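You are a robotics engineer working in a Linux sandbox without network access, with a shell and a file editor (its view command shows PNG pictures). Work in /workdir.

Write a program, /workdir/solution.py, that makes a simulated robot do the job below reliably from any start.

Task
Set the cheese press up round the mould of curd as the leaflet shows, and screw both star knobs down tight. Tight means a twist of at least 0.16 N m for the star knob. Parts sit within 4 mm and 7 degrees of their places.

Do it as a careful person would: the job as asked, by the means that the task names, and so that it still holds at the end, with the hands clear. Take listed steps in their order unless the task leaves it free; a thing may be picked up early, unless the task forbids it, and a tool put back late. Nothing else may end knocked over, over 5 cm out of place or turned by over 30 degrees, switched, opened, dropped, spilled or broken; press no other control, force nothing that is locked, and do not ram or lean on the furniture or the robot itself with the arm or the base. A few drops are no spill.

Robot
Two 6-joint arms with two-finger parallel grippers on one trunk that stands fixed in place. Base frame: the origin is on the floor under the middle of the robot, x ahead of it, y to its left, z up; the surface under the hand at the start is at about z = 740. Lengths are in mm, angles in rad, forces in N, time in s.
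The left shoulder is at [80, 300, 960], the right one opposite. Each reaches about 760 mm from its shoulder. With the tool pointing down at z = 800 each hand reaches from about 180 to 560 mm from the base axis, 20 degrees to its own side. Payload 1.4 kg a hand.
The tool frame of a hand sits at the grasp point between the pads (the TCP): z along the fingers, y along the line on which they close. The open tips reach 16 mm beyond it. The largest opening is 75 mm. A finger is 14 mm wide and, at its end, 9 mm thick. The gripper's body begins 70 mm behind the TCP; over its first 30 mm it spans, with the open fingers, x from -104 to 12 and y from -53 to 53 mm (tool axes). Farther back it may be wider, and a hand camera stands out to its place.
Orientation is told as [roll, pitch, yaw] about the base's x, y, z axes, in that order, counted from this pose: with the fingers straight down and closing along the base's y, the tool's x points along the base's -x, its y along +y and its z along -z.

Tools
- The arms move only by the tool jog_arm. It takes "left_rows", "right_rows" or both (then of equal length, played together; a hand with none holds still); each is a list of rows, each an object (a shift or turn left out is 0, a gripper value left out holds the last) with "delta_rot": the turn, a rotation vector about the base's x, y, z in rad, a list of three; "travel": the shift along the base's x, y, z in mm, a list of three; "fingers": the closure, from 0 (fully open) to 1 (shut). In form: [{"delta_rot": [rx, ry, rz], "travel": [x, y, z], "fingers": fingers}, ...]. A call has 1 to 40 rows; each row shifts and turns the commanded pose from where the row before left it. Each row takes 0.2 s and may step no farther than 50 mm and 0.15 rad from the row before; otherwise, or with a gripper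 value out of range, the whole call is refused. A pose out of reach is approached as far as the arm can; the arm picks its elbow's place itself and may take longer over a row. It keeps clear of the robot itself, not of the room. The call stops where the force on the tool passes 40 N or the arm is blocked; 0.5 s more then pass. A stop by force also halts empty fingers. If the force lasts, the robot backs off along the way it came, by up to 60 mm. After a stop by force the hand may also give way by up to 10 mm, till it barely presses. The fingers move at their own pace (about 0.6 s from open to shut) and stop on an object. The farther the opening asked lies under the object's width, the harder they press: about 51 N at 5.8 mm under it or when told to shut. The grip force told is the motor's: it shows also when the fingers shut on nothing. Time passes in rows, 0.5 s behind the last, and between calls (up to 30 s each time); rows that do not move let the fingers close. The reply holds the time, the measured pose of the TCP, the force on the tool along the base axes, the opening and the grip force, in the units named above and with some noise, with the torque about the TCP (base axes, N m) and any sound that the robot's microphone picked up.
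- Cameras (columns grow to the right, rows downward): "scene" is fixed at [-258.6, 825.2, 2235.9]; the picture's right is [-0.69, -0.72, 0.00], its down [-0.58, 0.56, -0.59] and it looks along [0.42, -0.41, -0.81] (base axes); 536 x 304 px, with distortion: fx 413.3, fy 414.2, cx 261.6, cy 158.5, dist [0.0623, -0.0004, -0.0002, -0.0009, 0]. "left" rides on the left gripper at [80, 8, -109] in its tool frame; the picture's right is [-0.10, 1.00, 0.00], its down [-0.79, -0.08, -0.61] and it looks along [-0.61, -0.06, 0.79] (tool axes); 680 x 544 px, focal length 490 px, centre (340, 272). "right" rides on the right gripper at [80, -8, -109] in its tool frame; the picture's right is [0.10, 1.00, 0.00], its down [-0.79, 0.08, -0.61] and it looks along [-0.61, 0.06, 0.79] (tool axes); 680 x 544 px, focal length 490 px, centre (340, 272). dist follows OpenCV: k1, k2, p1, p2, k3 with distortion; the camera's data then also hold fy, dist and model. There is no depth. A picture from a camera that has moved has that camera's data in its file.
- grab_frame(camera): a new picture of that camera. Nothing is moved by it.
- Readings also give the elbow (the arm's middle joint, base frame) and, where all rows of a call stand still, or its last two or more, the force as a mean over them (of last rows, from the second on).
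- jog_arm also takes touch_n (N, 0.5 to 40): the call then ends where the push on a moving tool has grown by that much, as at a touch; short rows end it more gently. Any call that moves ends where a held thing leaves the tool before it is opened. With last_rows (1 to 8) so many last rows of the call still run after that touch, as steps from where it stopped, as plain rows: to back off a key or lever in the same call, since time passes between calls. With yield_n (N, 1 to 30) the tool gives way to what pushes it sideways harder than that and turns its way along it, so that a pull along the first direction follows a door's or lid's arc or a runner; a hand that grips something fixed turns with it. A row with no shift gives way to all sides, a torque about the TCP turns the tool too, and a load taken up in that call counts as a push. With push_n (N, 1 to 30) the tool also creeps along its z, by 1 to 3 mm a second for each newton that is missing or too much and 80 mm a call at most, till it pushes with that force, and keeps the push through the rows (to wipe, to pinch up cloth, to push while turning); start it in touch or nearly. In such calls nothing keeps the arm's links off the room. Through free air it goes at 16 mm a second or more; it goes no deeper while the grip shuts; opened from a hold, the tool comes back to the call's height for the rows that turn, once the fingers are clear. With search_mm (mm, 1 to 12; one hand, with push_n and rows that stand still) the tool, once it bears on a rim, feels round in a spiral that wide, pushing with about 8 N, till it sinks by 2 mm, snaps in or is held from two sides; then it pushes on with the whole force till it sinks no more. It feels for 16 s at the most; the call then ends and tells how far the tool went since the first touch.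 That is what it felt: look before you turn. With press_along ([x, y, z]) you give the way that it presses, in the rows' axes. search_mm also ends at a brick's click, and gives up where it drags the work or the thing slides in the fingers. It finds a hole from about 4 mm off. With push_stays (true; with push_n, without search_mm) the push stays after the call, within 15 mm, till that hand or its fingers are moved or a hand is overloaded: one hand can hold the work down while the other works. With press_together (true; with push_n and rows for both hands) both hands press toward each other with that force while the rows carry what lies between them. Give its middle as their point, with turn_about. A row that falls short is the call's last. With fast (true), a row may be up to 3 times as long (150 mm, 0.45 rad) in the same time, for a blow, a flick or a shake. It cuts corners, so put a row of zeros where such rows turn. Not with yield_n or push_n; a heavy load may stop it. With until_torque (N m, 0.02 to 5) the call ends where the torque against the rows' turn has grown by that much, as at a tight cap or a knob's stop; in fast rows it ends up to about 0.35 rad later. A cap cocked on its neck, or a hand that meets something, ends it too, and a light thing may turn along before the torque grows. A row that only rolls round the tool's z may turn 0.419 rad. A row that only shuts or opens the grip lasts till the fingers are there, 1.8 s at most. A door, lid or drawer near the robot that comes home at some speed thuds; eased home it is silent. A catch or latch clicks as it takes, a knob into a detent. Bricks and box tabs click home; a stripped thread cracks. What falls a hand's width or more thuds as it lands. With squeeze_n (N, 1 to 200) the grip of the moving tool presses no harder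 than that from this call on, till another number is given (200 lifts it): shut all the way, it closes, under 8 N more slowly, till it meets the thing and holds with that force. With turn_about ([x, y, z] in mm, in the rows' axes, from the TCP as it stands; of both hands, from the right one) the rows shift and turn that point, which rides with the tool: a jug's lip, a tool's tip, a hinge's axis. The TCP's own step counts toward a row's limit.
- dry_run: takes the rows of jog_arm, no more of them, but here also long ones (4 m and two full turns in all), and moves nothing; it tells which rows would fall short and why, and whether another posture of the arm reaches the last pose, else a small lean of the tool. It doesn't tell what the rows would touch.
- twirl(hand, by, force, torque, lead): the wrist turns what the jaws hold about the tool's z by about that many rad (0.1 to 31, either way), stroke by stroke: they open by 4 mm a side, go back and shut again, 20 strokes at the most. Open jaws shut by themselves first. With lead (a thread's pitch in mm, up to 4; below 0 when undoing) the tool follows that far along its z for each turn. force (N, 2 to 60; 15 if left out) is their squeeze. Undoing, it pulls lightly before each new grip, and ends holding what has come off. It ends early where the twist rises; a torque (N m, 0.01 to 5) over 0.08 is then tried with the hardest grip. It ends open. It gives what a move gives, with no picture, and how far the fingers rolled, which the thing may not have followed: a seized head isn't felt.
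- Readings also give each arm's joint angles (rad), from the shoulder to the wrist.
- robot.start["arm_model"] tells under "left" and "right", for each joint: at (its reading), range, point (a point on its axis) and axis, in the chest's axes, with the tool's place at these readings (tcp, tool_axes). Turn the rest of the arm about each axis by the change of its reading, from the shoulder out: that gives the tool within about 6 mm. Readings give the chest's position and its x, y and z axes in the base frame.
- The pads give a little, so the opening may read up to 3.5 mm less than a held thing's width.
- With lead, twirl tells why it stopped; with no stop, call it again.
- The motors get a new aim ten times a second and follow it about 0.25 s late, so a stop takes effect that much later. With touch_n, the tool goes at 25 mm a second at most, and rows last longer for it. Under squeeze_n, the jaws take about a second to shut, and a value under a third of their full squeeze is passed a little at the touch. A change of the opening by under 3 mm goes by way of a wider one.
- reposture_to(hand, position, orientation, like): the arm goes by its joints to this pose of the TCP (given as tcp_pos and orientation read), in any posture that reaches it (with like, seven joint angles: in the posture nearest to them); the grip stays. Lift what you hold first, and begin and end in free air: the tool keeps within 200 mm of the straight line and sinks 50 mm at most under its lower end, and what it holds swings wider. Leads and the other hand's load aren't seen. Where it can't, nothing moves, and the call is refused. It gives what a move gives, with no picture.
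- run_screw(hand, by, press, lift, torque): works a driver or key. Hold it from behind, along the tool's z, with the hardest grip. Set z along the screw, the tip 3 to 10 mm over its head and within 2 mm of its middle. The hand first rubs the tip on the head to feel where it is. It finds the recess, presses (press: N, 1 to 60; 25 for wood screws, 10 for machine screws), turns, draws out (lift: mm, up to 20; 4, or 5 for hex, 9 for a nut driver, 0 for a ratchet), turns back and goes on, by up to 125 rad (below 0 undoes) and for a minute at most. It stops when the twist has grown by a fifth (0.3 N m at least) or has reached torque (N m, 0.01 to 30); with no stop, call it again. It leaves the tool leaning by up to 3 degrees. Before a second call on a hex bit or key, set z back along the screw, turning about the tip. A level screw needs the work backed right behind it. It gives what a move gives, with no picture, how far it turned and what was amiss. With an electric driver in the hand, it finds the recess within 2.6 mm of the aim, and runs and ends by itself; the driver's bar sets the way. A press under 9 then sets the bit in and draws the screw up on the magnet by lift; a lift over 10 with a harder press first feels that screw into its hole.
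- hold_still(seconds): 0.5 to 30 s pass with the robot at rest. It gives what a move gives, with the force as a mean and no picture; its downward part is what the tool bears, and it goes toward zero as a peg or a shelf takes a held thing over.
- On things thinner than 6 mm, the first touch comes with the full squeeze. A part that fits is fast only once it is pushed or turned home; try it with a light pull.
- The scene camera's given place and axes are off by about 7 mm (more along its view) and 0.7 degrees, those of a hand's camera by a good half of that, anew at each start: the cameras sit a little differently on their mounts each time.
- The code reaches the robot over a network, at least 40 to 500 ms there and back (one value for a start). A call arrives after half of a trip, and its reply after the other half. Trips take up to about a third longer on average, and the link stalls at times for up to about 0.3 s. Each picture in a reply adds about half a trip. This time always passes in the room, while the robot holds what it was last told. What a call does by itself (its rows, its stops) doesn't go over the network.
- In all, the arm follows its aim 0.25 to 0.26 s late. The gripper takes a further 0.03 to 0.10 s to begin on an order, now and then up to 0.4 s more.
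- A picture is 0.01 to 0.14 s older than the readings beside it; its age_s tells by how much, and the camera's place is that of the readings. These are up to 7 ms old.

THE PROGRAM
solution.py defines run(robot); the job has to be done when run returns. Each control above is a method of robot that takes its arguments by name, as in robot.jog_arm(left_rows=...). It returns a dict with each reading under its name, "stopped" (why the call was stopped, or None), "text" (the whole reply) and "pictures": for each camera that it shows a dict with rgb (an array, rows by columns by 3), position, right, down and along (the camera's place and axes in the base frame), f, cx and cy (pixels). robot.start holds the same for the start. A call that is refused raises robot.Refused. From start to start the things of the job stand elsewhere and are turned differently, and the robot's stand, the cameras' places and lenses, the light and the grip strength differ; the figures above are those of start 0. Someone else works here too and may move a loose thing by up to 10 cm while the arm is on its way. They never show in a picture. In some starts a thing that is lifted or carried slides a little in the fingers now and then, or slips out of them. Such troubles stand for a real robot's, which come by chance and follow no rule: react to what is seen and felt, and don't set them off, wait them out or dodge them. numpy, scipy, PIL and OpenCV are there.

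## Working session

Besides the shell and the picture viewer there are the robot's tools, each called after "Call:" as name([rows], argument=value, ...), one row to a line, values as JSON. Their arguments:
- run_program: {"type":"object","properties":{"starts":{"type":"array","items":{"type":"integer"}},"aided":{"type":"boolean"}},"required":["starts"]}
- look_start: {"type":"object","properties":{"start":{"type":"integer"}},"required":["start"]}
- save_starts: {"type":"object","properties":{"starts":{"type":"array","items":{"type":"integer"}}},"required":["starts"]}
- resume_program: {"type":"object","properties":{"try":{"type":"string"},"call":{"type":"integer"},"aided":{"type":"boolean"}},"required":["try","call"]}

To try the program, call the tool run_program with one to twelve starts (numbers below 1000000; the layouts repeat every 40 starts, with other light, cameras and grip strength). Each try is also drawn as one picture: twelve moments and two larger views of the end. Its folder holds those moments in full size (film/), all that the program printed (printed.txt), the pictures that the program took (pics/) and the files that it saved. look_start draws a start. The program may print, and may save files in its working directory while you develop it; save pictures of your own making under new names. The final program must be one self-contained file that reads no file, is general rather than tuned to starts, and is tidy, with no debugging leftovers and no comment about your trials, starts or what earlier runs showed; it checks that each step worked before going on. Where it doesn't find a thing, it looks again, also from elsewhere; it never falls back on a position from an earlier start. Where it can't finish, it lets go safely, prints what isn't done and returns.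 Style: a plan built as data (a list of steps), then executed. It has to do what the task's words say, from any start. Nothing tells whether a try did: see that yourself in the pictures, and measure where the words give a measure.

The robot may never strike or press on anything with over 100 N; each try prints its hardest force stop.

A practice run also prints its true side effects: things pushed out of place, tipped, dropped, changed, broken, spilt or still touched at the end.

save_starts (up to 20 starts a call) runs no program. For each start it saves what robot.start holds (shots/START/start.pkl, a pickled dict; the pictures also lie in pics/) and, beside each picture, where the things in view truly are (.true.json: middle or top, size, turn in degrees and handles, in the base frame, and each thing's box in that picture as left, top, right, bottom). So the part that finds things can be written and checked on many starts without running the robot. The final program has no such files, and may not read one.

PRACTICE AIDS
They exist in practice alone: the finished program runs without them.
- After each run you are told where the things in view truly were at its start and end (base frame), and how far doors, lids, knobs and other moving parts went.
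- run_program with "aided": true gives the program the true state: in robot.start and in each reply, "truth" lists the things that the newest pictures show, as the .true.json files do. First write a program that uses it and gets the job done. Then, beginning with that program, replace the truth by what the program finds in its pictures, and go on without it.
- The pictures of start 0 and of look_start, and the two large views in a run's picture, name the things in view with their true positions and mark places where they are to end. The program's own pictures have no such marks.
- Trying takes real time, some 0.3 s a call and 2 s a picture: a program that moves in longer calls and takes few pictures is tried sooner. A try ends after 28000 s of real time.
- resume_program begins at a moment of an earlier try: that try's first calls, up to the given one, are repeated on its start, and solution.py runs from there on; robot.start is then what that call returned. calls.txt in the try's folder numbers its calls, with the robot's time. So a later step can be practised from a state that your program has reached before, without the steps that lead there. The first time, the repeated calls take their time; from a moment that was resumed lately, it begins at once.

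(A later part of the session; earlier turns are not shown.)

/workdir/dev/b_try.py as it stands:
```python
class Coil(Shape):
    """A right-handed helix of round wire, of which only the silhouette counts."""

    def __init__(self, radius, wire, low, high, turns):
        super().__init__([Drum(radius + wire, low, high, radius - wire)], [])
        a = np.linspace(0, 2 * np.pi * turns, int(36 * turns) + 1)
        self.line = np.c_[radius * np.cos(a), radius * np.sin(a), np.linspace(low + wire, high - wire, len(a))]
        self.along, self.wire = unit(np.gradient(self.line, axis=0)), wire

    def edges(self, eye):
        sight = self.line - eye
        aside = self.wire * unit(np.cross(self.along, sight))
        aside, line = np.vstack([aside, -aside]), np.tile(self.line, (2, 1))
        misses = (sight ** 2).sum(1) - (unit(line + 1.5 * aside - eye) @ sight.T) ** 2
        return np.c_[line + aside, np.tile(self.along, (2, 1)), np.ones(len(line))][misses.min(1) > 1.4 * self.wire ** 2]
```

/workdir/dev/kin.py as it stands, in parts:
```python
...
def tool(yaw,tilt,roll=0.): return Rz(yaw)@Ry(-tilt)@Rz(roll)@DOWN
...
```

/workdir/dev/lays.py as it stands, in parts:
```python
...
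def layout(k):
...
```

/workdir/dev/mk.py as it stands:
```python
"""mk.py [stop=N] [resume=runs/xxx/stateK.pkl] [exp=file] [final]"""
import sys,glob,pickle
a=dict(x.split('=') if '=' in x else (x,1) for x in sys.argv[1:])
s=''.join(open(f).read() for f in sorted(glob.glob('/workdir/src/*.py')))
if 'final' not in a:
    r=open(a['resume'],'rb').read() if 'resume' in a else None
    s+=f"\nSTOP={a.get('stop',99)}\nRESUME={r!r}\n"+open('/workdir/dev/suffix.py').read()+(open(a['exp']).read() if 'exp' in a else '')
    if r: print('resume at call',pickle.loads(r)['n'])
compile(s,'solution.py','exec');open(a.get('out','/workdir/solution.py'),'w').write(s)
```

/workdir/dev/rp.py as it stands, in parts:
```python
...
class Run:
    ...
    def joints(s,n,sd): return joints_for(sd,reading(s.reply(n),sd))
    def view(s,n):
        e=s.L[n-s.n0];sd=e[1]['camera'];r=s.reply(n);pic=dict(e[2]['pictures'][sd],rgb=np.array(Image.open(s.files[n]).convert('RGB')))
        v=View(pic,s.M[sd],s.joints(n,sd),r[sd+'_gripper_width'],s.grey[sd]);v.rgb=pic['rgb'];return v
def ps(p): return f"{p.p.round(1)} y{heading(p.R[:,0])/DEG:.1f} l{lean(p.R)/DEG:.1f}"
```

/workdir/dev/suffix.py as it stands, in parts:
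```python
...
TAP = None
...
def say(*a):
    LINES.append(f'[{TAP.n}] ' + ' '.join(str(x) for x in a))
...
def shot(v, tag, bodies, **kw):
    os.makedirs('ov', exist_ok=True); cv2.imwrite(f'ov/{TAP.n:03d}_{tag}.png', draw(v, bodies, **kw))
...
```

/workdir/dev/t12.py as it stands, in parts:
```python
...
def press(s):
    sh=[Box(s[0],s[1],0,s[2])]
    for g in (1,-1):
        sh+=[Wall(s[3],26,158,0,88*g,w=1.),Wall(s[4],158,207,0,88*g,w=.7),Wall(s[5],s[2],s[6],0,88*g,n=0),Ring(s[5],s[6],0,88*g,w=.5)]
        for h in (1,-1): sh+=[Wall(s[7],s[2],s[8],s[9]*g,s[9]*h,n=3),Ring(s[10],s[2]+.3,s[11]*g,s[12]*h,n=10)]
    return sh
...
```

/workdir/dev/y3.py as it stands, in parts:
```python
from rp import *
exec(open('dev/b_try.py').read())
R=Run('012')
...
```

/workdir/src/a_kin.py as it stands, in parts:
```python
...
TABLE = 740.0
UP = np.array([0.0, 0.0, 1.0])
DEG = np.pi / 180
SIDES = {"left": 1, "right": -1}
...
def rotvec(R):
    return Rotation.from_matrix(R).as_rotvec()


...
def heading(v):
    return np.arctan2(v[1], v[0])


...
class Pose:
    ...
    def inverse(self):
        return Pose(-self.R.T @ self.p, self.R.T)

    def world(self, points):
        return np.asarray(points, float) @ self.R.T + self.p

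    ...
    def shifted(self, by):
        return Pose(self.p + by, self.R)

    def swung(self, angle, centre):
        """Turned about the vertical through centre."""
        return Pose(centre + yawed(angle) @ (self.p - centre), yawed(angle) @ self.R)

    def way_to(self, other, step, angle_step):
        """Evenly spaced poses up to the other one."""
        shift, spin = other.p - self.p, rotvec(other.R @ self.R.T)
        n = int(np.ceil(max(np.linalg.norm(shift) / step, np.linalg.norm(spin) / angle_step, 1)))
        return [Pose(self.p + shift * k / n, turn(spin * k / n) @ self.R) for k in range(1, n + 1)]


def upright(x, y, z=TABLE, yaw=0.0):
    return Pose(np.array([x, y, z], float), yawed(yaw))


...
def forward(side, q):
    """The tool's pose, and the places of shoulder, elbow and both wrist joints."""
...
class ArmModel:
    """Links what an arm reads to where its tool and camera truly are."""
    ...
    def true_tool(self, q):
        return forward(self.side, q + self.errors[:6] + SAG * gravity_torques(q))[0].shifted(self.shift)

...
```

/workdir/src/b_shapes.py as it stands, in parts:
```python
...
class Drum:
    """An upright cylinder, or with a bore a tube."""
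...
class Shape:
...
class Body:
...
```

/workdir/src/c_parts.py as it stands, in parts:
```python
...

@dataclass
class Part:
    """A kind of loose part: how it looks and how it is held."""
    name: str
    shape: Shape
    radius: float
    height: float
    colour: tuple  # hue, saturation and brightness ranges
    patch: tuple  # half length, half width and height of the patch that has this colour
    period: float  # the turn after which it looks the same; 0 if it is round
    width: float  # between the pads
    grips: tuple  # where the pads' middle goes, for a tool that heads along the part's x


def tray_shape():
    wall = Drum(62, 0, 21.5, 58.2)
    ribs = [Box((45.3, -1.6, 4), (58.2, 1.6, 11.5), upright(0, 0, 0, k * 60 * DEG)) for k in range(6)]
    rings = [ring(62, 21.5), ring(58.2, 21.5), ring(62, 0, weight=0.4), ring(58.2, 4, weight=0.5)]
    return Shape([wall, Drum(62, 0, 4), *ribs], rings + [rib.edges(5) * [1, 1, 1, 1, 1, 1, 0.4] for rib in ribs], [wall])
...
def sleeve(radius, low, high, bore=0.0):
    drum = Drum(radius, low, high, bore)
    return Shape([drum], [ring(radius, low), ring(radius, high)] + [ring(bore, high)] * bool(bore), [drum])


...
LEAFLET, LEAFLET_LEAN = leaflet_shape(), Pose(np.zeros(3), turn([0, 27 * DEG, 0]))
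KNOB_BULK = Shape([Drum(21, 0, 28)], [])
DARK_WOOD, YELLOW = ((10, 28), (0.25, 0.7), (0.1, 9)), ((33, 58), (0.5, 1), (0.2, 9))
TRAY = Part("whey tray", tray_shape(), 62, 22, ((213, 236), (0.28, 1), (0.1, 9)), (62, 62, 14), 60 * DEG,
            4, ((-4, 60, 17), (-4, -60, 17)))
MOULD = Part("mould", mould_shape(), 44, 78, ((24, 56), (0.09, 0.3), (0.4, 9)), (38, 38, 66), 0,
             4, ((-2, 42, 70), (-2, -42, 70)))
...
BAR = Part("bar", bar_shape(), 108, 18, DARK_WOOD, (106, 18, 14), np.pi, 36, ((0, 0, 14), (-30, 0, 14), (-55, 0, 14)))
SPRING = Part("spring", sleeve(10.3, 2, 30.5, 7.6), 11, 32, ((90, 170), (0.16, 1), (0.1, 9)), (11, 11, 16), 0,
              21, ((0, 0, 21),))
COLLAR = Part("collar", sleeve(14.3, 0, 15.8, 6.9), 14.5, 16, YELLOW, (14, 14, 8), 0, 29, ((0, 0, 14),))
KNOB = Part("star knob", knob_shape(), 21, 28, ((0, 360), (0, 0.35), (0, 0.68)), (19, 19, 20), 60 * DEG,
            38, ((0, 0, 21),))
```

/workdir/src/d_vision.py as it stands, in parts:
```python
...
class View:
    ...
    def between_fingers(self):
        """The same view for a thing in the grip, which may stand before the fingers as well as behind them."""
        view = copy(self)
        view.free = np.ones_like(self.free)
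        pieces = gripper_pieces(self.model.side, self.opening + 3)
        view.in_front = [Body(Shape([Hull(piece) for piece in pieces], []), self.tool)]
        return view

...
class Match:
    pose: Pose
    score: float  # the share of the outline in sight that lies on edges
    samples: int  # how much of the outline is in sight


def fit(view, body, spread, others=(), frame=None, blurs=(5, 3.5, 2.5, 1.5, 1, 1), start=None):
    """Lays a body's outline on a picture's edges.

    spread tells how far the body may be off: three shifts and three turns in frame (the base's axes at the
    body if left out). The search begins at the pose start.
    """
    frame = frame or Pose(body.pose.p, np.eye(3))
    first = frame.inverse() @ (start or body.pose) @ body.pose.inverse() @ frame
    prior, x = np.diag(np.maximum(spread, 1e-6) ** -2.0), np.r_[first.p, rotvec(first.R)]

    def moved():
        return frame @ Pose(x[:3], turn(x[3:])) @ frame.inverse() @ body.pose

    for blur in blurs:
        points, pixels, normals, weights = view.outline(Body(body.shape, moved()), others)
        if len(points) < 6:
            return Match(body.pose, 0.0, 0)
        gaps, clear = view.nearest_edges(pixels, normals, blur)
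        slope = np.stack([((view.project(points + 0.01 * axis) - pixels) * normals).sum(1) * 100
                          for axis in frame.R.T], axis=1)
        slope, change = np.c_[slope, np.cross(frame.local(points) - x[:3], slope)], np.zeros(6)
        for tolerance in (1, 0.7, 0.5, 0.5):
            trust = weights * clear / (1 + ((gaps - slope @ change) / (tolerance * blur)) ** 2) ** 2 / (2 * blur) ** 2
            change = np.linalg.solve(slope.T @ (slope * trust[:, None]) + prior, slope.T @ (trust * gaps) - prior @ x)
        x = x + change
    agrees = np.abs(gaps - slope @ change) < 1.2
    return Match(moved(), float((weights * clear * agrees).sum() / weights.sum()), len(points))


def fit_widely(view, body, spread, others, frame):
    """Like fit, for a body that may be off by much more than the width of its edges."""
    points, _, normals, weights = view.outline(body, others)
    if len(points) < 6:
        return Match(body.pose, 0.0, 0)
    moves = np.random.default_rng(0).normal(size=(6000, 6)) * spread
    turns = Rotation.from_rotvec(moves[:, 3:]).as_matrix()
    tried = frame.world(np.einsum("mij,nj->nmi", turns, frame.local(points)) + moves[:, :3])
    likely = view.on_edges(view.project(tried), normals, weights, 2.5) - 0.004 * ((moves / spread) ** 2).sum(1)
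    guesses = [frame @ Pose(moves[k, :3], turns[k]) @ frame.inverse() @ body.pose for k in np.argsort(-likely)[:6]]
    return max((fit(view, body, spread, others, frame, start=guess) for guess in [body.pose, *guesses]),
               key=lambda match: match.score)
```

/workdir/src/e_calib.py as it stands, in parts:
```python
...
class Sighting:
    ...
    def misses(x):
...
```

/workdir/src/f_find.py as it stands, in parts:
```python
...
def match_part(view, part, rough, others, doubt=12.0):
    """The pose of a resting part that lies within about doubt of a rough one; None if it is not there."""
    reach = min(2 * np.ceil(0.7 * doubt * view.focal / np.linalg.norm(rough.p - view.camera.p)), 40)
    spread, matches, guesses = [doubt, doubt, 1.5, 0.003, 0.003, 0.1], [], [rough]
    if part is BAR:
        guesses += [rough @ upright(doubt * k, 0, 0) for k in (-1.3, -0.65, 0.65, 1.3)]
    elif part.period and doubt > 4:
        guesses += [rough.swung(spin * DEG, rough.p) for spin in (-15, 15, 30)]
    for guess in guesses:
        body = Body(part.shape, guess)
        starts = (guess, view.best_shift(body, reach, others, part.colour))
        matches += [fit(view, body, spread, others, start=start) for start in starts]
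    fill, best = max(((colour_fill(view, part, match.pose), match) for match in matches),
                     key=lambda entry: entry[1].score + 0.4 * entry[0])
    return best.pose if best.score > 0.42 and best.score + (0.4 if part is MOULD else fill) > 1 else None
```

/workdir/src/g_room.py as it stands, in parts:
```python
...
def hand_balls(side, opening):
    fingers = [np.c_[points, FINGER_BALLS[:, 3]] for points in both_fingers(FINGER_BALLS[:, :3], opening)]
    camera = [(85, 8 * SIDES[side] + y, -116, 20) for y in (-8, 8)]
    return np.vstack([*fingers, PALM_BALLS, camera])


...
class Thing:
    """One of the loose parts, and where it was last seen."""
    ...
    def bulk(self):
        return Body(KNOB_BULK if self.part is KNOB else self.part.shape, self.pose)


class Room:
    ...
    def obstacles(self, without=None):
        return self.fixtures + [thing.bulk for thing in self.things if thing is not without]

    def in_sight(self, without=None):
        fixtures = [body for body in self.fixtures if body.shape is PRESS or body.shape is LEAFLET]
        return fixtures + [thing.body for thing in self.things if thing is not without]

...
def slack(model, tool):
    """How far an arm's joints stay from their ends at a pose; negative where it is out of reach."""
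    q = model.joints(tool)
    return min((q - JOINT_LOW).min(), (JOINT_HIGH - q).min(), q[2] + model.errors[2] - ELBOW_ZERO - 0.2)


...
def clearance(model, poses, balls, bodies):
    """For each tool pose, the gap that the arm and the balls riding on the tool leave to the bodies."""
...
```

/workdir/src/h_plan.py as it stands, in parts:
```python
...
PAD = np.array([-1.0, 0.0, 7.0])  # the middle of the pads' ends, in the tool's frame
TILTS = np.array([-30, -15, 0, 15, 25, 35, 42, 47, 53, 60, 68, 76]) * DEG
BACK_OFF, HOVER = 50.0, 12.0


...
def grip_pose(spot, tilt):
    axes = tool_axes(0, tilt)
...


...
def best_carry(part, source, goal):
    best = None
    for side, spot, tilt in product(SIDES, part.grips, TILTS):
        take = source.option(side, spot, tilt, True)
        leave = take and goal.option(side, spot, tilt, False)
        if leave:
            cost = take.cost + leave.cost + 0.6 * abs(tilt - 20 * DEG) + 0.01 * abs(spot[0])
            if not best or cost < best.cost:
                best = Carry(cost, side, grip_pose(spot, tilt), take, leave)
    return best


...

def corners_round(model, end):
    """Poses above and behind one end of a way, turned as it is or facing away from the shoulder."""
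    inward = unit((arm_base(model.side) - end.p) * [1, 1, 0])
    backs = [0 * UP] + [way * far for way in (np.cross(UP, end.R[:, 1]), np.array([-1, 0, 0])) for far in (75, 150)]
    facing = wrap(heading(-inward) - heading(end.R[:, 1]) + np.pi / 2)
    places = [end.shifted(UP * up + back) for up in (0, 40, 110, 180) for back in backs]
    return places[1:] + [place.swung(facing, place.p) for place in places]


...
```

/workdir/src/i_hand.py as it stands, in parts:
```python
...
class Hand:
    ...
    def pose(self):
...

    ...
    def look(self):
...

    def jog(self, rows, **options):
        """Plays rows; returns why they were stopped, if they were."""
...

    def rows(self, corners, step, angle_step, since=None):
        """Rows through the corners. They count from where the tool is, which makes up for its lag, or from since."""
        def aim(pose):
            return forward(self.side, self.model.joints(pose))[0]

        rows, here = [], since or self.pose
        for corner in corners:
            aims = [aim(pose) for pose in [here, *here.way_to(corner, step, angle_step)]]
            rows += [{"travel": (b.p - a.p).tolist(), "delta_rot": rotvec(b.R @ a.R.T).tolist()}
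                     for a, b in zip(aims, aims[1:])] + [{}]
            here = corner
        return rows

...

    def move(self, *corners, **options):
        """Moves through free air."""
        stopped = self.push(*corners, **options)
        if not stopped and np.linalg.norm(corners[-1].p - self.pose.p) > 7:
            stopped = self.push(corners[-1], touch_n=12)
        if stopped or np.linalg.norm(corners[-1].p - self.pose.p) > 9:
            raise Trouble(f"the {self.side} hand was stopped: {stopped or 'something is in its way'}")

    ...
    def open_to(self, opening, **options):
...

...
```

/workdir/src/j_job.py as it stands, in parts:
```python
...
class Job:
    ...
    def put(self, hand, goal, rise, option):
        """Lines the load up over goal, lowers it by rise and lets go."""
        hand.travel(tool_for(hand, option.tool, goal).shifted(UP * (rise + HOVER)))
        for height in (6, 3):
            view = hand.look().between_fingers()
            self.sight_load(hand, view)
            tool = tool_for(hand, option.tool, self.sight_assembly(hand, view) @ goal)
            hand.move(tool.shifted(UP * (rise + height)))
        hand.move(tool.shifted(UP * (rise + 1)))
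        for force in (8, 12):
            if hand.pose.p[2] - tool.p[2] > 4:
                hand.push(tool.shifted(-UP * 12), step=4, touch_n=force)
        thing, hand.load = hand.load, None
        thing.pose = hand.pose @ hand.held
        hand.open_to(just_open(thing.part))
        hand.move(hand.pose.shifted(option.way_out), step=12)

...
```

View /workdir/dev/m1.png

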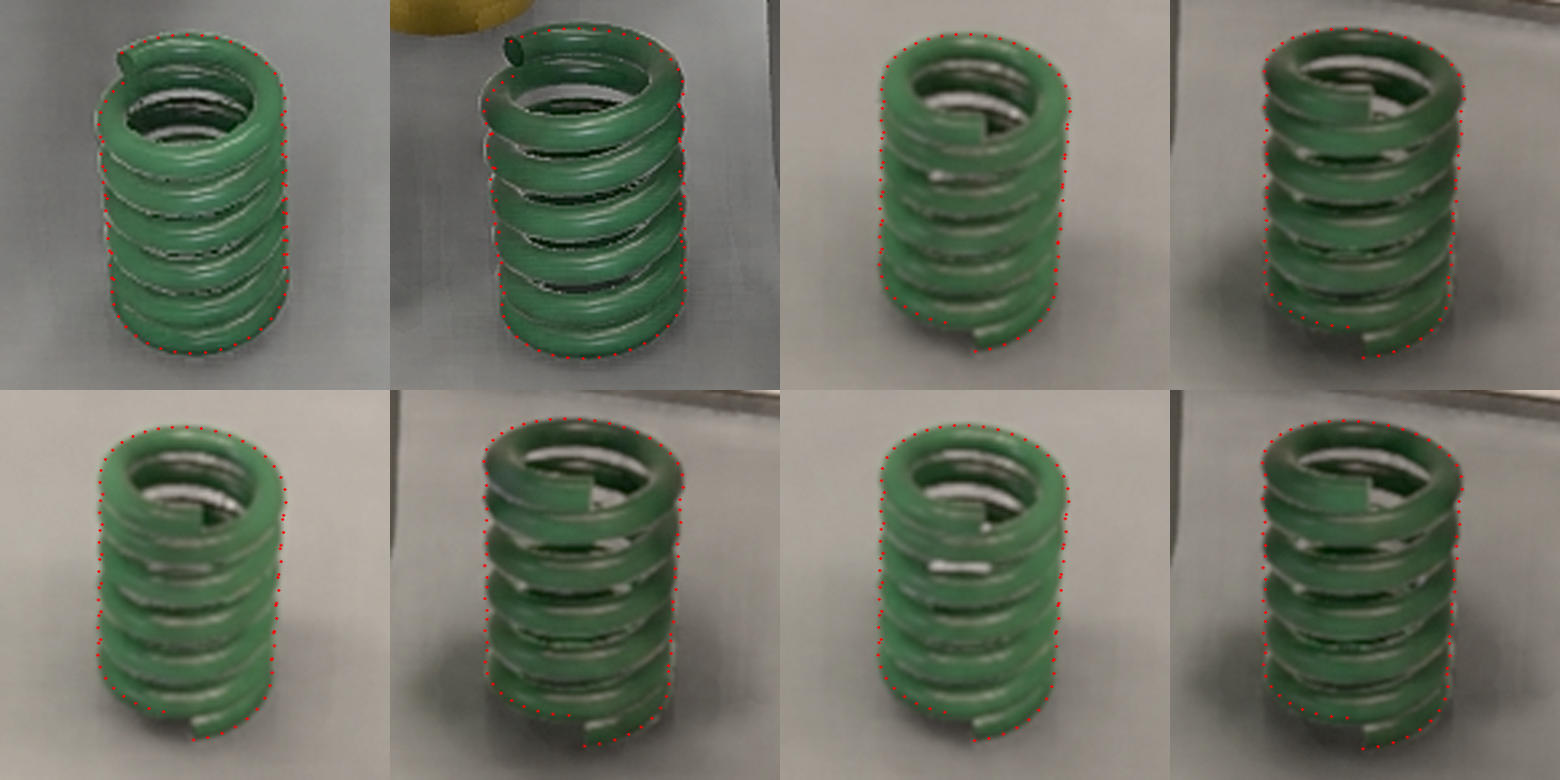

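```bash
cd /workdir && python - <<'E'
s=open('src/b_shapes.py').read()
c=open('dev/b_try.py').read().replace("super().__init__([Drum(radius + wire, low, high, radius - wire)], [])","super().__init__([Drum(radius, low + 3.5 * wire, high - 3.5 * wire)], [])")
c=c.replace("""        return np.c_[line + aside, np.tile(self.along, (2, 1)), np.ones(len(line))][misses.min(1) > 1.4 * self.wire ** 2]
""","""        outermost = misses.min(1) > 1.4 * self.wire ** 2
        return np.c_[line + aside, np.tile(self.along, (2, 1)), np.ones(len(line))][outermost]
""")
s=s.replace("@dataclass\nclass Body:",c+"\n\n@dataclass\nclass Body:")
open('src/b_shapes.py','w').write(s)
s=open('src/c_parts.py').read()
s=s.replace('''SPRING = Part("spring", sleeve(10.3, 2, 30.5, 7.6), 11, 32, ((90, 170), (0.16, 1), (0.1, 9)), (11, 11, 16), 0,
              21, ((0, 0, 21),))''','''SPRING = Part("spring", Coil(8.6, 1.65, -0.7, 32.7, 6), 11, 32, ((90, 170), (0.16, 1), (0.1, 9)), (11, 11, 16),
              2 * np.pi, 21, ((0, 0, 21),))''')
s=s.replace("KNOB_BULK = Shape([Drum(21, 0, 28)], [])\n","")
s=s.replace('''    grips: tuple  # where the pads' middle goes, for a tool that heads along the part's x
''','''    grips: tuple  # where the pads' middle goes, for a tool that heads along the part's x

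    @property
    def bulk(self):
        """The shape that the hands keep clear of."""
        return Shape([Drum(self.radius, 0, self.height)], []) if self.radius < 25 else self.shape
''')
open('src/c_parts.py','w').write(s)
s=open('src/g_room.py').read()
s=s.replace("Body(KNOB_BULK if self.part is KNOB else self.part.shape, self.pose)","Body(self.part.bulk, self.pose)")
open('src/g_room.py','w').write(s)
s=open('src/f_find.py').read()
s=s.replace("guesses += [rough.swung(spin * DEG, rough.p) for spin in (-15, 15, 30)]","count = 8 if part is SPRING else 4\n        guesses += [rough.swung(part.period * k / count, rough.p) for k in range(1, count)]")
open('src/f_find.py','w').write(s)
s=open('src/d_vision.py').read()
s=s.replace('''    samples: int  # how much of the outline is in sight
''','''    samples: int  # how much of the outline is in sight
    stray: float = 0.0  # how unlikely the pose was beforehand

    @property
    def merit(self):
        return self.score - 0.008 * self.stray
''')
s=s.replace("weights.sum()), len(points))\n","weights.sum()), len(points), x @ prior @ x)\n")
s=s.replace("""               key=lambda match: match.score)
""","""               key=lambda match: match.merit)
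""")
open('src/d_vision.py','w').write(s)
E
cat > dev/y4.py <<'E'
from rp import *
R=Run('012');room=R.room(190)
for n,p in [(n,(311,-183,741)) for n in(167,172)]+[(n,(464.5,-232,740)) for n in (194,197,204,209,216,220)]:
    t0=time.time();m=match_part(R.view(n).between_fingers(),SPRING,upright(*p),[],7);print(n,m and ps(m),round(time.time()-t0,1))
for n,p in ((163,(311,-180,741)),(191,(463,-232,740))):
    t0=time.time();m=match_part(R.view(n),SPRING,upright(*p),[]);print(n,m and ps(m),round(time.time()-t0,1))
held=R.M['right'].true_tool(R.joints(221,'right')).inverse()@upright(464.5,-231.4,740,-160*DEG)
for n in (223,225,227):
    v=R.view(n).between_fingers();frame=Pose(v.tool.world(PAD),v.tool.R);pose=v.tool@held
    m=fit_widely(v,Body(SPRING.shape,pose),np.array([4,1,4,.03,.06,.03]),[],frame);print(n,m.pose.p-pose.p,rotvec(m.pose.R@pose.R.T)/DEG,m.score,m.stray)
E
python dev/y4.py
cat > dev/y5.py <<'E'
from fin import *
exec(open('dev/lays.py').read())
M={s:ArmModel(s,np.array([0,.473,1.623,1.049,1.57,0])) for s in SIDES}
def arc(model,room,thing,grip):
    balls,ob=hand_balls(model.side,54),room.obstacles(thing);best,a=[],[]
    for yaw in np.arange(150,-151,-10):
        tools=[upright(*thing.pose.p-UP*s,yaw*DEG)@grip for s in(0,22)]
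        ok=min(slack(model,t) for t in tools)>.05 and clearance(model,tools,balls,ob).min()>6
        a=a+[yaw] if ok else [];best=max(best,a,key=len)
    return f'{best[0]:4d}:{best[-1]:4d}' if best else '    -    '
L={k:layout(k) for k in range(40)};print(sorted({tuple(r.press.p[:2]) for r in L.values()}))
ks=sorted(L,key=lambda k:L[k].press.p[0]);
for k in (ks[0],ks[1],17,ks[-2],ks[-1]):
    room=L[k];P=room.press;print(k,P.p)
    room.things=[Thing(p,P@upright(0,y,z,yw)) for p,y,z,yw in((TRAY,0,22,0),(MOULD,0,27,0),(BAR,0,133,np.pi/2),(SPRING,88,151,0),(SPRING,-88,151,0),(COLLAR,88,183,0),(COLLAR,-88,183,0),(KNOB,88,210,0),(KNOB,-88,210,0))]
    for th in room.things[-2:]:
        for sd in SIDES: print(int(th.pose.p[1]),sd[0],' '.join(f'{t}[{arc(M[sd],room,th,grip_pose((0,0,21),t*DEG))}]' for t in(0,15,25,35,47,60,70)))
E
python dev/y5.py
```

```text
167 [ 311.4 -182.8  741.1] y-0.0 l0.0 0.9
172 [ 310.3 -183.8  741.5] y-0.1 l0.0 0.8
194 [ 464.6 -231.7  739.5] y135.1 l0.0 0.7
197 [ 465.7 -230.9  739.8] y-89.9 l0.0 0.8
204 [ 465.1 -231.7  739.7] y-179.9 l0.0 0.8
209 [ 465.1 -231.2  739.4] y-179.9 l0.0 0.9
216 [ 465.2 -232.1  739.6] y-179.9 l0.0 0.7
220 [ 464.8 -231.3  739.1] y135.2 l0.0 0.8
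163 [ 309.8 -178.7  741.1] y-45.0 l0.0 0.9
191 [ 463.6 -231.5  740. ] y-180.0 l0.0 0.8
223 [ 0.54 -0.46 -0.12] [-0.39  0.91  0.02] 0.7184804191714839 0.3551808871136912
225 [ 0.9   0.09 -0.17] [-0.81  0.49 -0.01] 0.7585845683750353 0.33662634236535566
227 [ 0.95  0.14 -0.27] [-0.91  0.72 -0.01] 0.7387612144668381 0.39968158825059896
[(np.float64(404.0), np.float64(45.0)), (np.float64(454.0), np.float64(-105.0)), (np.float64(454.0), np.float64(-55.0)), (np.float64(454.0), np.float64(-5.0)), (np.float64(454.0), np.float64(45.0)), (np.float64(454.0), np.float64(95.0)), (np.float64(504.0), np.float64(-105.0)), (np.float64(504.0), np.float64(-55.0)), (np.float64(504.0), np.float64(-5.0)), (np.float64(504.0), np.float64(45.0)), (np.float64(554.0), np.float64(-105.0)), (np.float64(554.0), np.float64(-55.0)), (np.float64(554.0), np.float64(-5.0)), (np.float64(554.0), np.float64(45.0)), (np.float64(554.0), np.float64(95.0))]
6 [404.  45. 740.]
133 l 0[-110:-140] 15[  60:-110] 25[  50:-110] 35[  50:-100] 47[  50:-100] 60[ -40:-100] 70[ -50: -90]
133 r 0[    -    ] 15[    -    ] 25[    -    ] 35[  80:  30] 47[  70:   0] 60[  60: -10] 70[  60: -10]
-43 l 0[    -    ] 15[    -    ] 25[  10:-100] 35[  20:-110] 47[  20: -70] 60[  20: -60] 70[  20: -60]
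-43 r 0[    -    ] 15[ 100: -30] 25[ 110: -30] 35[ 110: -40] 47[ 110: -40] 60[ 110: -30] 70[ 110:  30]
23 [404.  45. 740.]
133 l 0[-110:-140] 15[  60:-110] 25[  50:-110] 35[  50:-100] 47[  50:-100] 60[ -40:-100] 70[ -50: -90]
133 r 0[    -    ] 15[    -    ] 25[    -    ] 35[  80:  30] 47[  70:   0] 60[  60: -10] 70[  60: -10]
-43 l 0[    -    ] 15[    -    ] 25[  10:-100] 35[  20:-110] 47[  20: -70] 60[  20: -60] 70[  20: -60]
-43 r 0[    -    ] 15[ 100: -30] 25[ 110: -30] 35[ 110: -40] 47[ 110: -40] 60[ 110: -30] 70[ 110:  30]
17 [454.  45. 740.]
133 l 0[    -    ] 15[  40: -90] 25[  50: -90] 35[  50:-100] 47[  50:-100] 60[  50: -90] 70[  50: -90]
133 r 0[    -    ] 15[    -    ] 25[    -    ] 35[    -    ] 47[  70:  10] 60[  60:   0] 70[  60: -10]
-43 l 0[    -    ] 15[    -    ] 25[    -    ] 35[  10: -90] 47[  20: -70] 60[  20: -60] 70[  30: -60]
-43 r 0[    -    ] 15[  60:  10] 25[  90: -30] 35[ 100: -30] 47[ 100: -40] 60[ 100: -40] 70[ 100: -40]
31 [554.  -5. 740.]
83 l 0[    -    ] 15[    -    ] 25[    -    ] 35[  10: -60] 47[  30: -80] 60[  40: -90] 70[  40: -90]
83 r 0[    -    ] 15[    -    ] 25[    -    ] 35[    -    ] 47[  40:  30] 60[  60:   0] 70[  60: -10]
-93 l 0[    -    ] 15[    -    ] 25[    -    ] 35[    -    ] 47[    -    ] 60[   0: -60] 70[  10: -60]
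-93 r 0[    -    ] 15[    -    ] 25[    -    ] 35[  60: -20] 47[  80: -30] 60[  80: -40] 70[  90: -40]
38 [554.  -5. 740.]
83 l 0[    -    ] 15[    -    ] 25[    -    ] 35[  10: -60] 47[  30: -80] 60[  40: -90] 70[  40: -90]
83 r 0[    -    ] 15[    -    ] 25[    -    ] 35[    -    ] 47[  40:  30] 60[  60:   0] 70[  60: -10]
-93 l 0[    -    ] 15[    -    ] 25[    -    ] 35[    -    ] 47[    -    ] 60[   0: -60] 70[  10: -60]
-93 r 0[    -    ] 15[    -    ] 25[    -    ] 35[  60: -20] 47[  80: -30] 60[  80: -40] 70[  90: -40]
```

```bash
cd /workdir && python - <<'E'
s=open('src/i_hand.py').read()
a=s.index("    def rows(");b=s.index("    def move(")
s=s[:a]+'''    def rows(self, poses):
        """Rows through the poses. They count from where the tool is, which makes up for its lag."""
        aims = [forward(self.side, self.model.joints(pose))[0] for pose in [self.pose, *poses]]
        return [{"travel": (b.p - a.p).tolist(), "delta_rot": rotvec(b.R @ a.R.T).tolist()}
                for a, b in zip(aims, aims[1:])]

    def push(self, *corners, step=30, angle_step=0.11, **options):
        """Moves through the corners; returns why it stopped early, if it did."""
        poses = [pose for a, b in zip([self.pose, *corners], corners) for pose in [*a.way_to(b, step, angle_step), b]]
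        return self.jog(self.rows(poses), **options)

    def sweep(self, arc, opening, **options):
        """Sets the fingers and then follows an arc without a pause; returns why it stopped early, if it did."""
        poses = [pose for a, b in zip([self.pose, *arc], arc) for pose in a.way_to(b, 30, 0.14)]
        return self.jog([{"fingers": 1 - opening / 75}, *self.rows(poses), {}], **options)

'''+s[b:]
open('src/i_hand.py','w').write(s)
s=open('src/h_plan.py').read()
s=s.replace('''def corners_round(''','''def turning_room(model, room, thing, grip):
    """The longest run of headings, clockwise, at which a hand can hold a knob all the way down its rod."""
    balls, obstacles, best, run = hand_balls(model.side, KNOB_OPEN), room.obstacles(thing), [], []
    for yaw in np.arange(120, -121, -STROKE_STEP) * DEG:
        tools = [upright(*thing.pose.p - UP * sink, yaw) @ grip for sink in (0, 20)]
        fits = min(slack(model, tool) for tool in tools) > 0.05 and clearance(model, tools, balls, obstacles).min() > 6
        run = run + [yaw] if fits else []
        best = max(best, run, key=len)
    spare = max(len(best) - 1 - int(120 / STROKE_STEP), 0)
    return best[spare // 2:len(best) - (spare + 1) // 2]


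def corners_round(''').replace("BACK_OFF, HOVER = 50.0, 12.0","BACK_OFF, HOVER = 50.0, 12.0\nKNOB_OPEN, STROKE_STEP = 54.0, 7.5")
open('src/h_plan.py','w').write(s)
s=open('src/j_job.py').read()
s=s.replace('''        thing, hand.load = hand.load, None
        thing.pose = hand.pose @ hand.held
''','''        thing = hand.load
        thing.pose = hand.pose @ hand.held
        if thing.part is KNOB and rise > 8:
            return self.screw(hand, thing)
        hand.load = None
''').replace("if hand.pose.p[2] - tool.p[2] > 4:","if hand.pose.p[2] - tool.p[2] > 4 and (force < 10 or hand.load.part is not KNOB):")
open('src/j_job.py','w').write(s)
s=open('src/c_parts.py').read()
s=s.replace("38, ((0, 0, 21),))","38, ((0, 0, 21),), least_tilt=40 * DEG)").replace('''along the part's x
''','''along the part's x
    least_tilt: float = -np.inf
''')
open('src/c_parts.py','w').write(s)
s=open('src/h_plan.py').read()
s=s.replace("product(SIDES, part.grips, TILTS):","product(SIDES, part.grips, TILTS[TILTS > part.least_tilt]):")
open('src/h_plan.py','w').write(s)
E
cat > dev/e4.py <<'E'
def st(hand,tag,r=''):
    d=TAP.last;s=hand.side
    say('   ',tag,'z %.1f yaw %.1f'%(hand.pose.p[2]-TABLE,heading(hand.pose.R[:,1])/DEG-90),'F',d[s+'_wrist_force'],'T',d[s+'_torque'],'w',hand.opening,(r or '')[:120],[l for l in d['text'].split('\n') if 'sound' in l or 'hear' in l])
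def knob_look(job,hand,thing):
    v=hand.look().between_fingers();others=job.room.in_sight(thing)
    ms=[fit(v,Body(KNOB.shape,thing.pose.swung(k*15*DEG,thing.pose.p).shifted(-UP*dz)),[1,1,3,.02,.02,.1],others) for k in range(4) for dz in (0,4)]
    m=max(ms,key=lambda m:m.score);say('  knob',ps(job.room.press.inverse()@m.pose),'%.2f'%m.score);shot(v,'knob',[(Body(KNOB.shape,m.pose),others)],pad=70)
    if m.score>.4: thing.pose=upright(*thing.pose.p[:2],m.pose.p[2],heading(m.pose.R[:,0]))
def screw(job,hand,thing):
    say('screw',ps(job.room.press.inverse()@thing.pose));st(hand,'touch');knob_look(job,hand,thing)
    y0=heading(hand.pose.R[:,1])-np.pi/2;grip=upright(*(hand.pose@hand.held).p,y0).inverse()@hand.pose
    yaws=turning_room(hand.model,job.room,thing,grip);say('arc',np.array(yaws)/DEG)
    c=(hand.pose@hand.held).p
    arc=lambda ys,p,g:[upright(*p,y)@g for y in ys]
    r=hand.sweep(arc([y for y in yaws[::-1] if y>y0] or yaws[:1],c-UP*3,grip),0,until_torque=.4);st(hand,'back',r);knob_look(job,hand,thing)
    r=hand.sweep(arc(yaws,c-UP*3,grip),0,until_torque=.4);st(hand,'first',r);knob_look(job,hand,thing)
    hand.load=None;tilt=np.arctan2(grip.R[0,2],-grip.R[2,2]);grip=grip_pose((0,0,21),tilt);stops=0
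    for k in range(36):
        now=heading(hand.pose.R[:,1])-np.pi/2
        r=hand.sweep(arc([y for y in yaws[::-1] if y>now] or yaws[:1],thing.pose.p,grip),KNOB_OPEN);st(hand,'ret',r)
        if k<4 or k%3==0 or stops: knob_look(job,hand,thing)
        if stops>=2: break
        r=hand.sweep(arc(yaws,thing.pose.p-UP*2,grip),0,until_torque=.3,squeeze_n=25);st(hand,f'turn{k}',r)
        if r:
            stops+=1
            if stops==1: say(TAP.last['text'])
    hand.open_to(KNOB_OPEN,squeeze_n=200);hand.move(hand.pose.shifted(-hand.pose.R[:,2]*50))
Job.screw=screw
E
python dev/mk.py exp=dev/e4.py
```

```text
(no output)
```

Call:
run_program(starts=[17,2,7,31])

```text
start 17: the program ran to its end; ended at 1293 s after 492 calls; force stops 0; side effects: none; picture: runs/013_start17/film.png
truly, at the start (base frame, mm): whey tray middle [346.0, 228.0, 751.0], turned -88.0 degrees; curd mould middle [508.0, 314.0, 779.0], turned -157.0 degrees; press follower middle [635.0, 360.0, 763.0], turned 142.0 degrees; pusher block middle [355.0, 404.0, 761.0], turned 41.0 degrees; pressure bar middle [309.0, 32.0, 749.0], turned -95.0 degrees; press spring middle [309.0, -180.0, 756.0], turned -12.0 degrees; brass collar middle [368.0, -249.0, 748.0], turned -36.0 degrees; press spring middle [463.0, -232.0, 756.0], turned -160.0 degrees; brass collar middle [335.0, -109.0, 748.0], turned -5.0 degrees; star knob middle [473.0, -135.0, 754.0], turned 70.0 degrees; star knob middle [383.0, -171.0, 754.0], turned -144.0 degrees; press leaflet middle [642.0, -142.0, 873.0], turned -90.0 degrees; separator leaflet middle [597.0, -630.0, 873.0], turned -90.0 degrees; linen tray middle [288.0, 702.0, 758.0], turned -90.0 degrees
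truly, at the end (base frame, mm): whey tray middle [455.0, 45.0, 773.0], turned -139.0 degrees; curd mould middle [455.0, 44.0, 806.0], turned 137.0 degrees; press follower middle [454.0, 45.0, 842.0], turned 102.0 degrees; pusher block middle [454.0, 45.0, 852.0], turned -120.0 degrees; pressure bar middle [453.0, 45.0, 882.0], turned -90.0 degrees; press spring middle [453.0, 132.0, 907.0], turned 37.0 degrees; brass collar middle [454.0, -43.0, 931.0], turned -1.0 degrees; press spring middle [454.0, -43.0, 907.0], turned -173.0 degrees; brass collar middle [453.0, 133.0, 931.0], turned -3.0 degrees; star knob middle [453.0, 133.0, 954.0], turned -106.0 degrees; star knob middle [453.0, -43.0, 954.0], turned 14.0 degrees; press leaflet middle [642.0, -142.0, 873.0], turned -90.0 degrees; linen tray middle [288.0, 702.0, 758.0], turned -90.0 degrees
calls 492 cpu 264 troubles ['[170] TROUBLE the left hand was stopped: something is in its way']

start 2: the program ran to its end; ended at 308 s after 123 calls; force stops 0; side effects: none; picture: runs/013_start2/film.png
truly, at the start (base frame, mm): whey tray middle [358.0, 308.0, 751.0], turned 96.0 degrees; curd mould middle [529.0, 262.0, 779.0], turned -34.0 degrees; press follower middle [430.0, 439.0, 763.0], turned 92.0 degrees; pusher block middle [650.0, 395.0, 761.0], turned -94.0 degrees; pressure bar middle [333.0, 113.0, 749.0], turned 76.0 degrees; press spring middle [302.0, -250.0, 756.0], turned -101.0 degrees; brass collar middle [468.0, -92.0, 748.0], turned 165.0 degrees; press spring middle [341.0, -100.0, 756.0], turned 157.0 degrees; brass collar middle [438.0, -174.0, 748.0], turned 11.0 degrees; star knob middle [506.0, -273.0, 754.0], turned 19.0 degrees; star knob middle [335.0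, -185.0, 754.0], turned -10.0 degrees; cream spout middle [327.0, -470.0, 757.0], turned 100.0 degrees; tap plug middle [393.0, -605.0, 799.0], turned 90.0 degrees; tap block middle [393.0, -605.0, 754.0], turned 90.0 degrees; separator leaflet middle [597.0, -580.0, 873.0], turned -90.0 degrees; press leaflet middle [644.0, -55.0, 873.0], turned -90.0 degrees
truly, at the end (base frame, mm): whey tray middle [453.0, 95.0, 773.0], turned 42.0 degrees; curd mould middle [454.0, 94.0, 806.0], turned 26.0 degrees; press follower middle [453.0, 94.0, 842.0], turned 42.0 degrees; pusher block middle [650.0, 395.0, 761.0], turned -94.0 degrees; pressure bar middle [333.0, 113.0, 749.0], turned 76.0 degrees; press spring middle [302.0, -250.0, 756.0], turned -101.0 degrees; brass collar middle [468.0, -92.0, 748.0], turned 165.0 degrees; press spring middle [341.0, -100.0, 756.0], turned 157.0 degrees; brass collar middle [438.0, -174.0, 748.0], turned 11.0 degrees; star knob middle [506.0, -273.0, 754.0], turned 19.0 degrees; star knob middle [335.0, -185.0, 754.0], turned -10.0 degrees; cream spout middle [327.0, -470.0, 757.0], turned 100.0 degrees; tap plug middle [393.0, -605.0, 799.0], turned 90.0 degrees; tap block middle [393.0, -605.0, 754.0], turned 90.0 degrees; skim milk spout middle [163.0, -525.0, 757.0], turned 82.0 degrees; separator leaflet middle [597.0, -580.0, 873.0], turned -90.0 degrees
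(old, *a, **k)
                          ~^^^^^^^^^^^^^^
  File "solution.py", line 1657, in _
    return old(s, step)
  File "solution.py", line 1523, in do
    raise Trouble(f"no hand can bring the {step.part.name} to its place")
<run_path>.Trouble: no hand can bring the pusher block to its place

calls 123 cpu 163 troubles ['[123] TROUBLE no hand can bring the pusher block to its place']

start 7: the program ran to its end; ended at 288 s after 124 calls; force stops 0; side effects: none; picture: runs/013_start7/film.png
truly, at the start (base frame, mm): whey tray middle [443.0, 111.0, 751.0], turned 113.0 degrees; curd mould middle [618.0, 105.0, 779.0], turned 16.0 degrees; press follower middle [504.0, 285.0, 763.0], turned 126.0 degrees; pusher block middle [390.0, 250.0, 761.0], turned 63.0 degrees; pressure bar middle [364.0, -162.0, 749.0], turned -80.0 degrees; press spring middle [504.0, -288.0, 756.0], turned 1.0 degrees; brass collar middle [520.0, -346.0, 748.0], turned -34.0 degrees; press spring middle [452.0, -352.0, 756.0], turned -24.0 degrees; brass collar middle [442.0, -302.0, 748.0], turned -124.0 degrees; star knob middle [453.0, -445.0, 754.0], turned 37.0 degrees; star knob middle [367.0, -351.0, 754.0], turned 39.0 degrees; linen tray middle [338.0, 552.0, 758.0], turned -90.0 degrees; press leaflet middle [694.0, -255.0, 873.0], turned -90.0 degrees; cream spout middle [377.0, -670.0, 757.0], turned 100.0 degrees
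truly, at the end (base frame, mm): whey tray middle [505.0, -105.0, 773.0], turned 118.0 degrees; curd mould middle [505.0, -106.0, 806.0], turned -11.0 degrees; press follower middle [505.0, -107.0, 842.0], turned 95.0 degrees; pusher block middle [390.0, 250.0, 761.0], turned 63.0 degrees; pressure bar middle [364.0, -162.0, 749.0], turned -80.0 degrees; press spring middle [504.0, -288.0, 756.0], turned 1.0 degrees; brass collar middle [520.0, -346.0, 748.0], turned -34.0 degrees; press spring middle [452.0, -352.0, 756.0], turned -24.0 degrees; brass collar middle [442.0, -302.0, 748.0], turned -124.0 degrees; star knob middle [453.0, -445.0, 754.0], turned 37.0 degrees; star knob middle [367.0, -351.0, 754.0], turned 39.0 degrees; linen tray middle [338.0, 552.0, 758.0], turned -90.0 degrees; cream spout middle [377.0, -670.0, 757.0], turned 100.0 degrees; press leaflet middle [694.0, -255.0, 873.0], turned -90.0 degrees
(old, *a, **k)
                          ~^^^^^^^^^^^^^^
  File "solution.py", line 1657, in _
    return old(s, step)
  File "solution.py", line 1523, in do
    raise Trouble(f"no hand can bring the {step.part.name} to its place")
<run_path>.Trouble: no hand can bring the pusher block to its place

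calls 124 cpu 157 troubles ['[124] TROUBLE no hand can bring the pusher block to its place']

start 31: the program ran to its end; ended at 237 s after 88 calls; force stops 0; side effects: none; picture: runs/013_start31/film.png
truly, at the start (base frame, mm): whey tray middle [465.0, 231.0, 751.0], turned -178.0 degrees; curd mould middle [731.0, 163.0, 779.0], turned -62.0 degrees; press follower middle [701.0, 325.0, 763.0], turned 56.0 degrees; pusher block middle [519.0, 358.0, 761.0], turned -54.0 degrees; pressure bar middle [434.0, 42.0, 749.0], turned -83.0 degrees; press spring middle [475.0, -382.0, 756.0], turned -83.0 degrees; brass collar middle [483.0, -322.0, 748.0], turned 167.0 degrees; press spring middle [403.0, -198.0, 756.0], turned 88.0 degrees; brass collar middle [489.0, -238.0, 748.0], turned -102.0 degrees; star knob middle [564.0, -168.0, 754.0], turned 29.0 degrees; star knob middle [409.0, -302.0, 754.0], turned -98.0 degrees; cream spout middle [427.0, -570.0, 757.0], turned 100.0 degrees; press leaflet middle [730.0, -160.0, 873.0], turned -94.0 degrees; linen tray middle [388.0, 652.0, 758.0], turned -90.0 degrees; skim milk spout middle [263.0, -625.0, 757.0], turned 82.0 degrees; tap plug middle [493.0, -705.0, 799.0], turned 90.0 degrees
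truly, at the end (base frame, mm): whey tray middle [553.0, -3.0, 773.0], turned 120.0 degrees; curd mould middle [731.0, 163.0, 779.0], turned -62.0 degrees; press follower middle [701.0, 325.0, 763.0], turned 56.0 degrees; pusher block middle [519.0, 358.0, 761.0], turned -54.0 degrees; pressure bar middle [434.0, 42.0, 749.0], turned -83.0 degrees; press spring middle [475.0, -382.0, 756.0], turned -83.0 degrees; brass collar middle [483.0, -322.0, 748.0], turned 167.0 degrees; press spring middle [403.0, -198.0, 756.0], turned 88.0 degrees; brass collar middle [489.0, -238.0, 748.0], turned -102.0 degrees; star knob middle [564.0, -168.0, 754.0], turned 29.0 degrees; star knob middle [409.0, -302.0, 754.0], turned -98.0 degrees; cream spout middle [427.0, -570.0, 757.0], turned 100.0 degrees; skim milk spout middle [263.0, -625.0, 757.0], turned 82.0 degrees; press leaflet middle [730.0, -160.0, 873.0], turned -94.0 degrees
 **k: f(old, *a, **k)
                          ~^^^^^^^^^^^^^^
  File "solution.py", line 1657, in _
    return old(s, step)
  File "solution.py", line 1523, in do
    raise Trouble(f"no hand can bring the {step.part.name} to its place")
<run_path>.Trouble: no hand can bring the mould to its place

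calls 88 cpu 156 troubles ['[56] TROUBLE the fingers missed the whey tray', "[85] TROUBLE the left hand was stopped: stopped in row 2 (left hand): the force on the tool changed by as much as was asked; the commanded pose now lies on the row's line, as far along as the tool got", '[88] TROUBLE no hand can bring the mould to its place']
```

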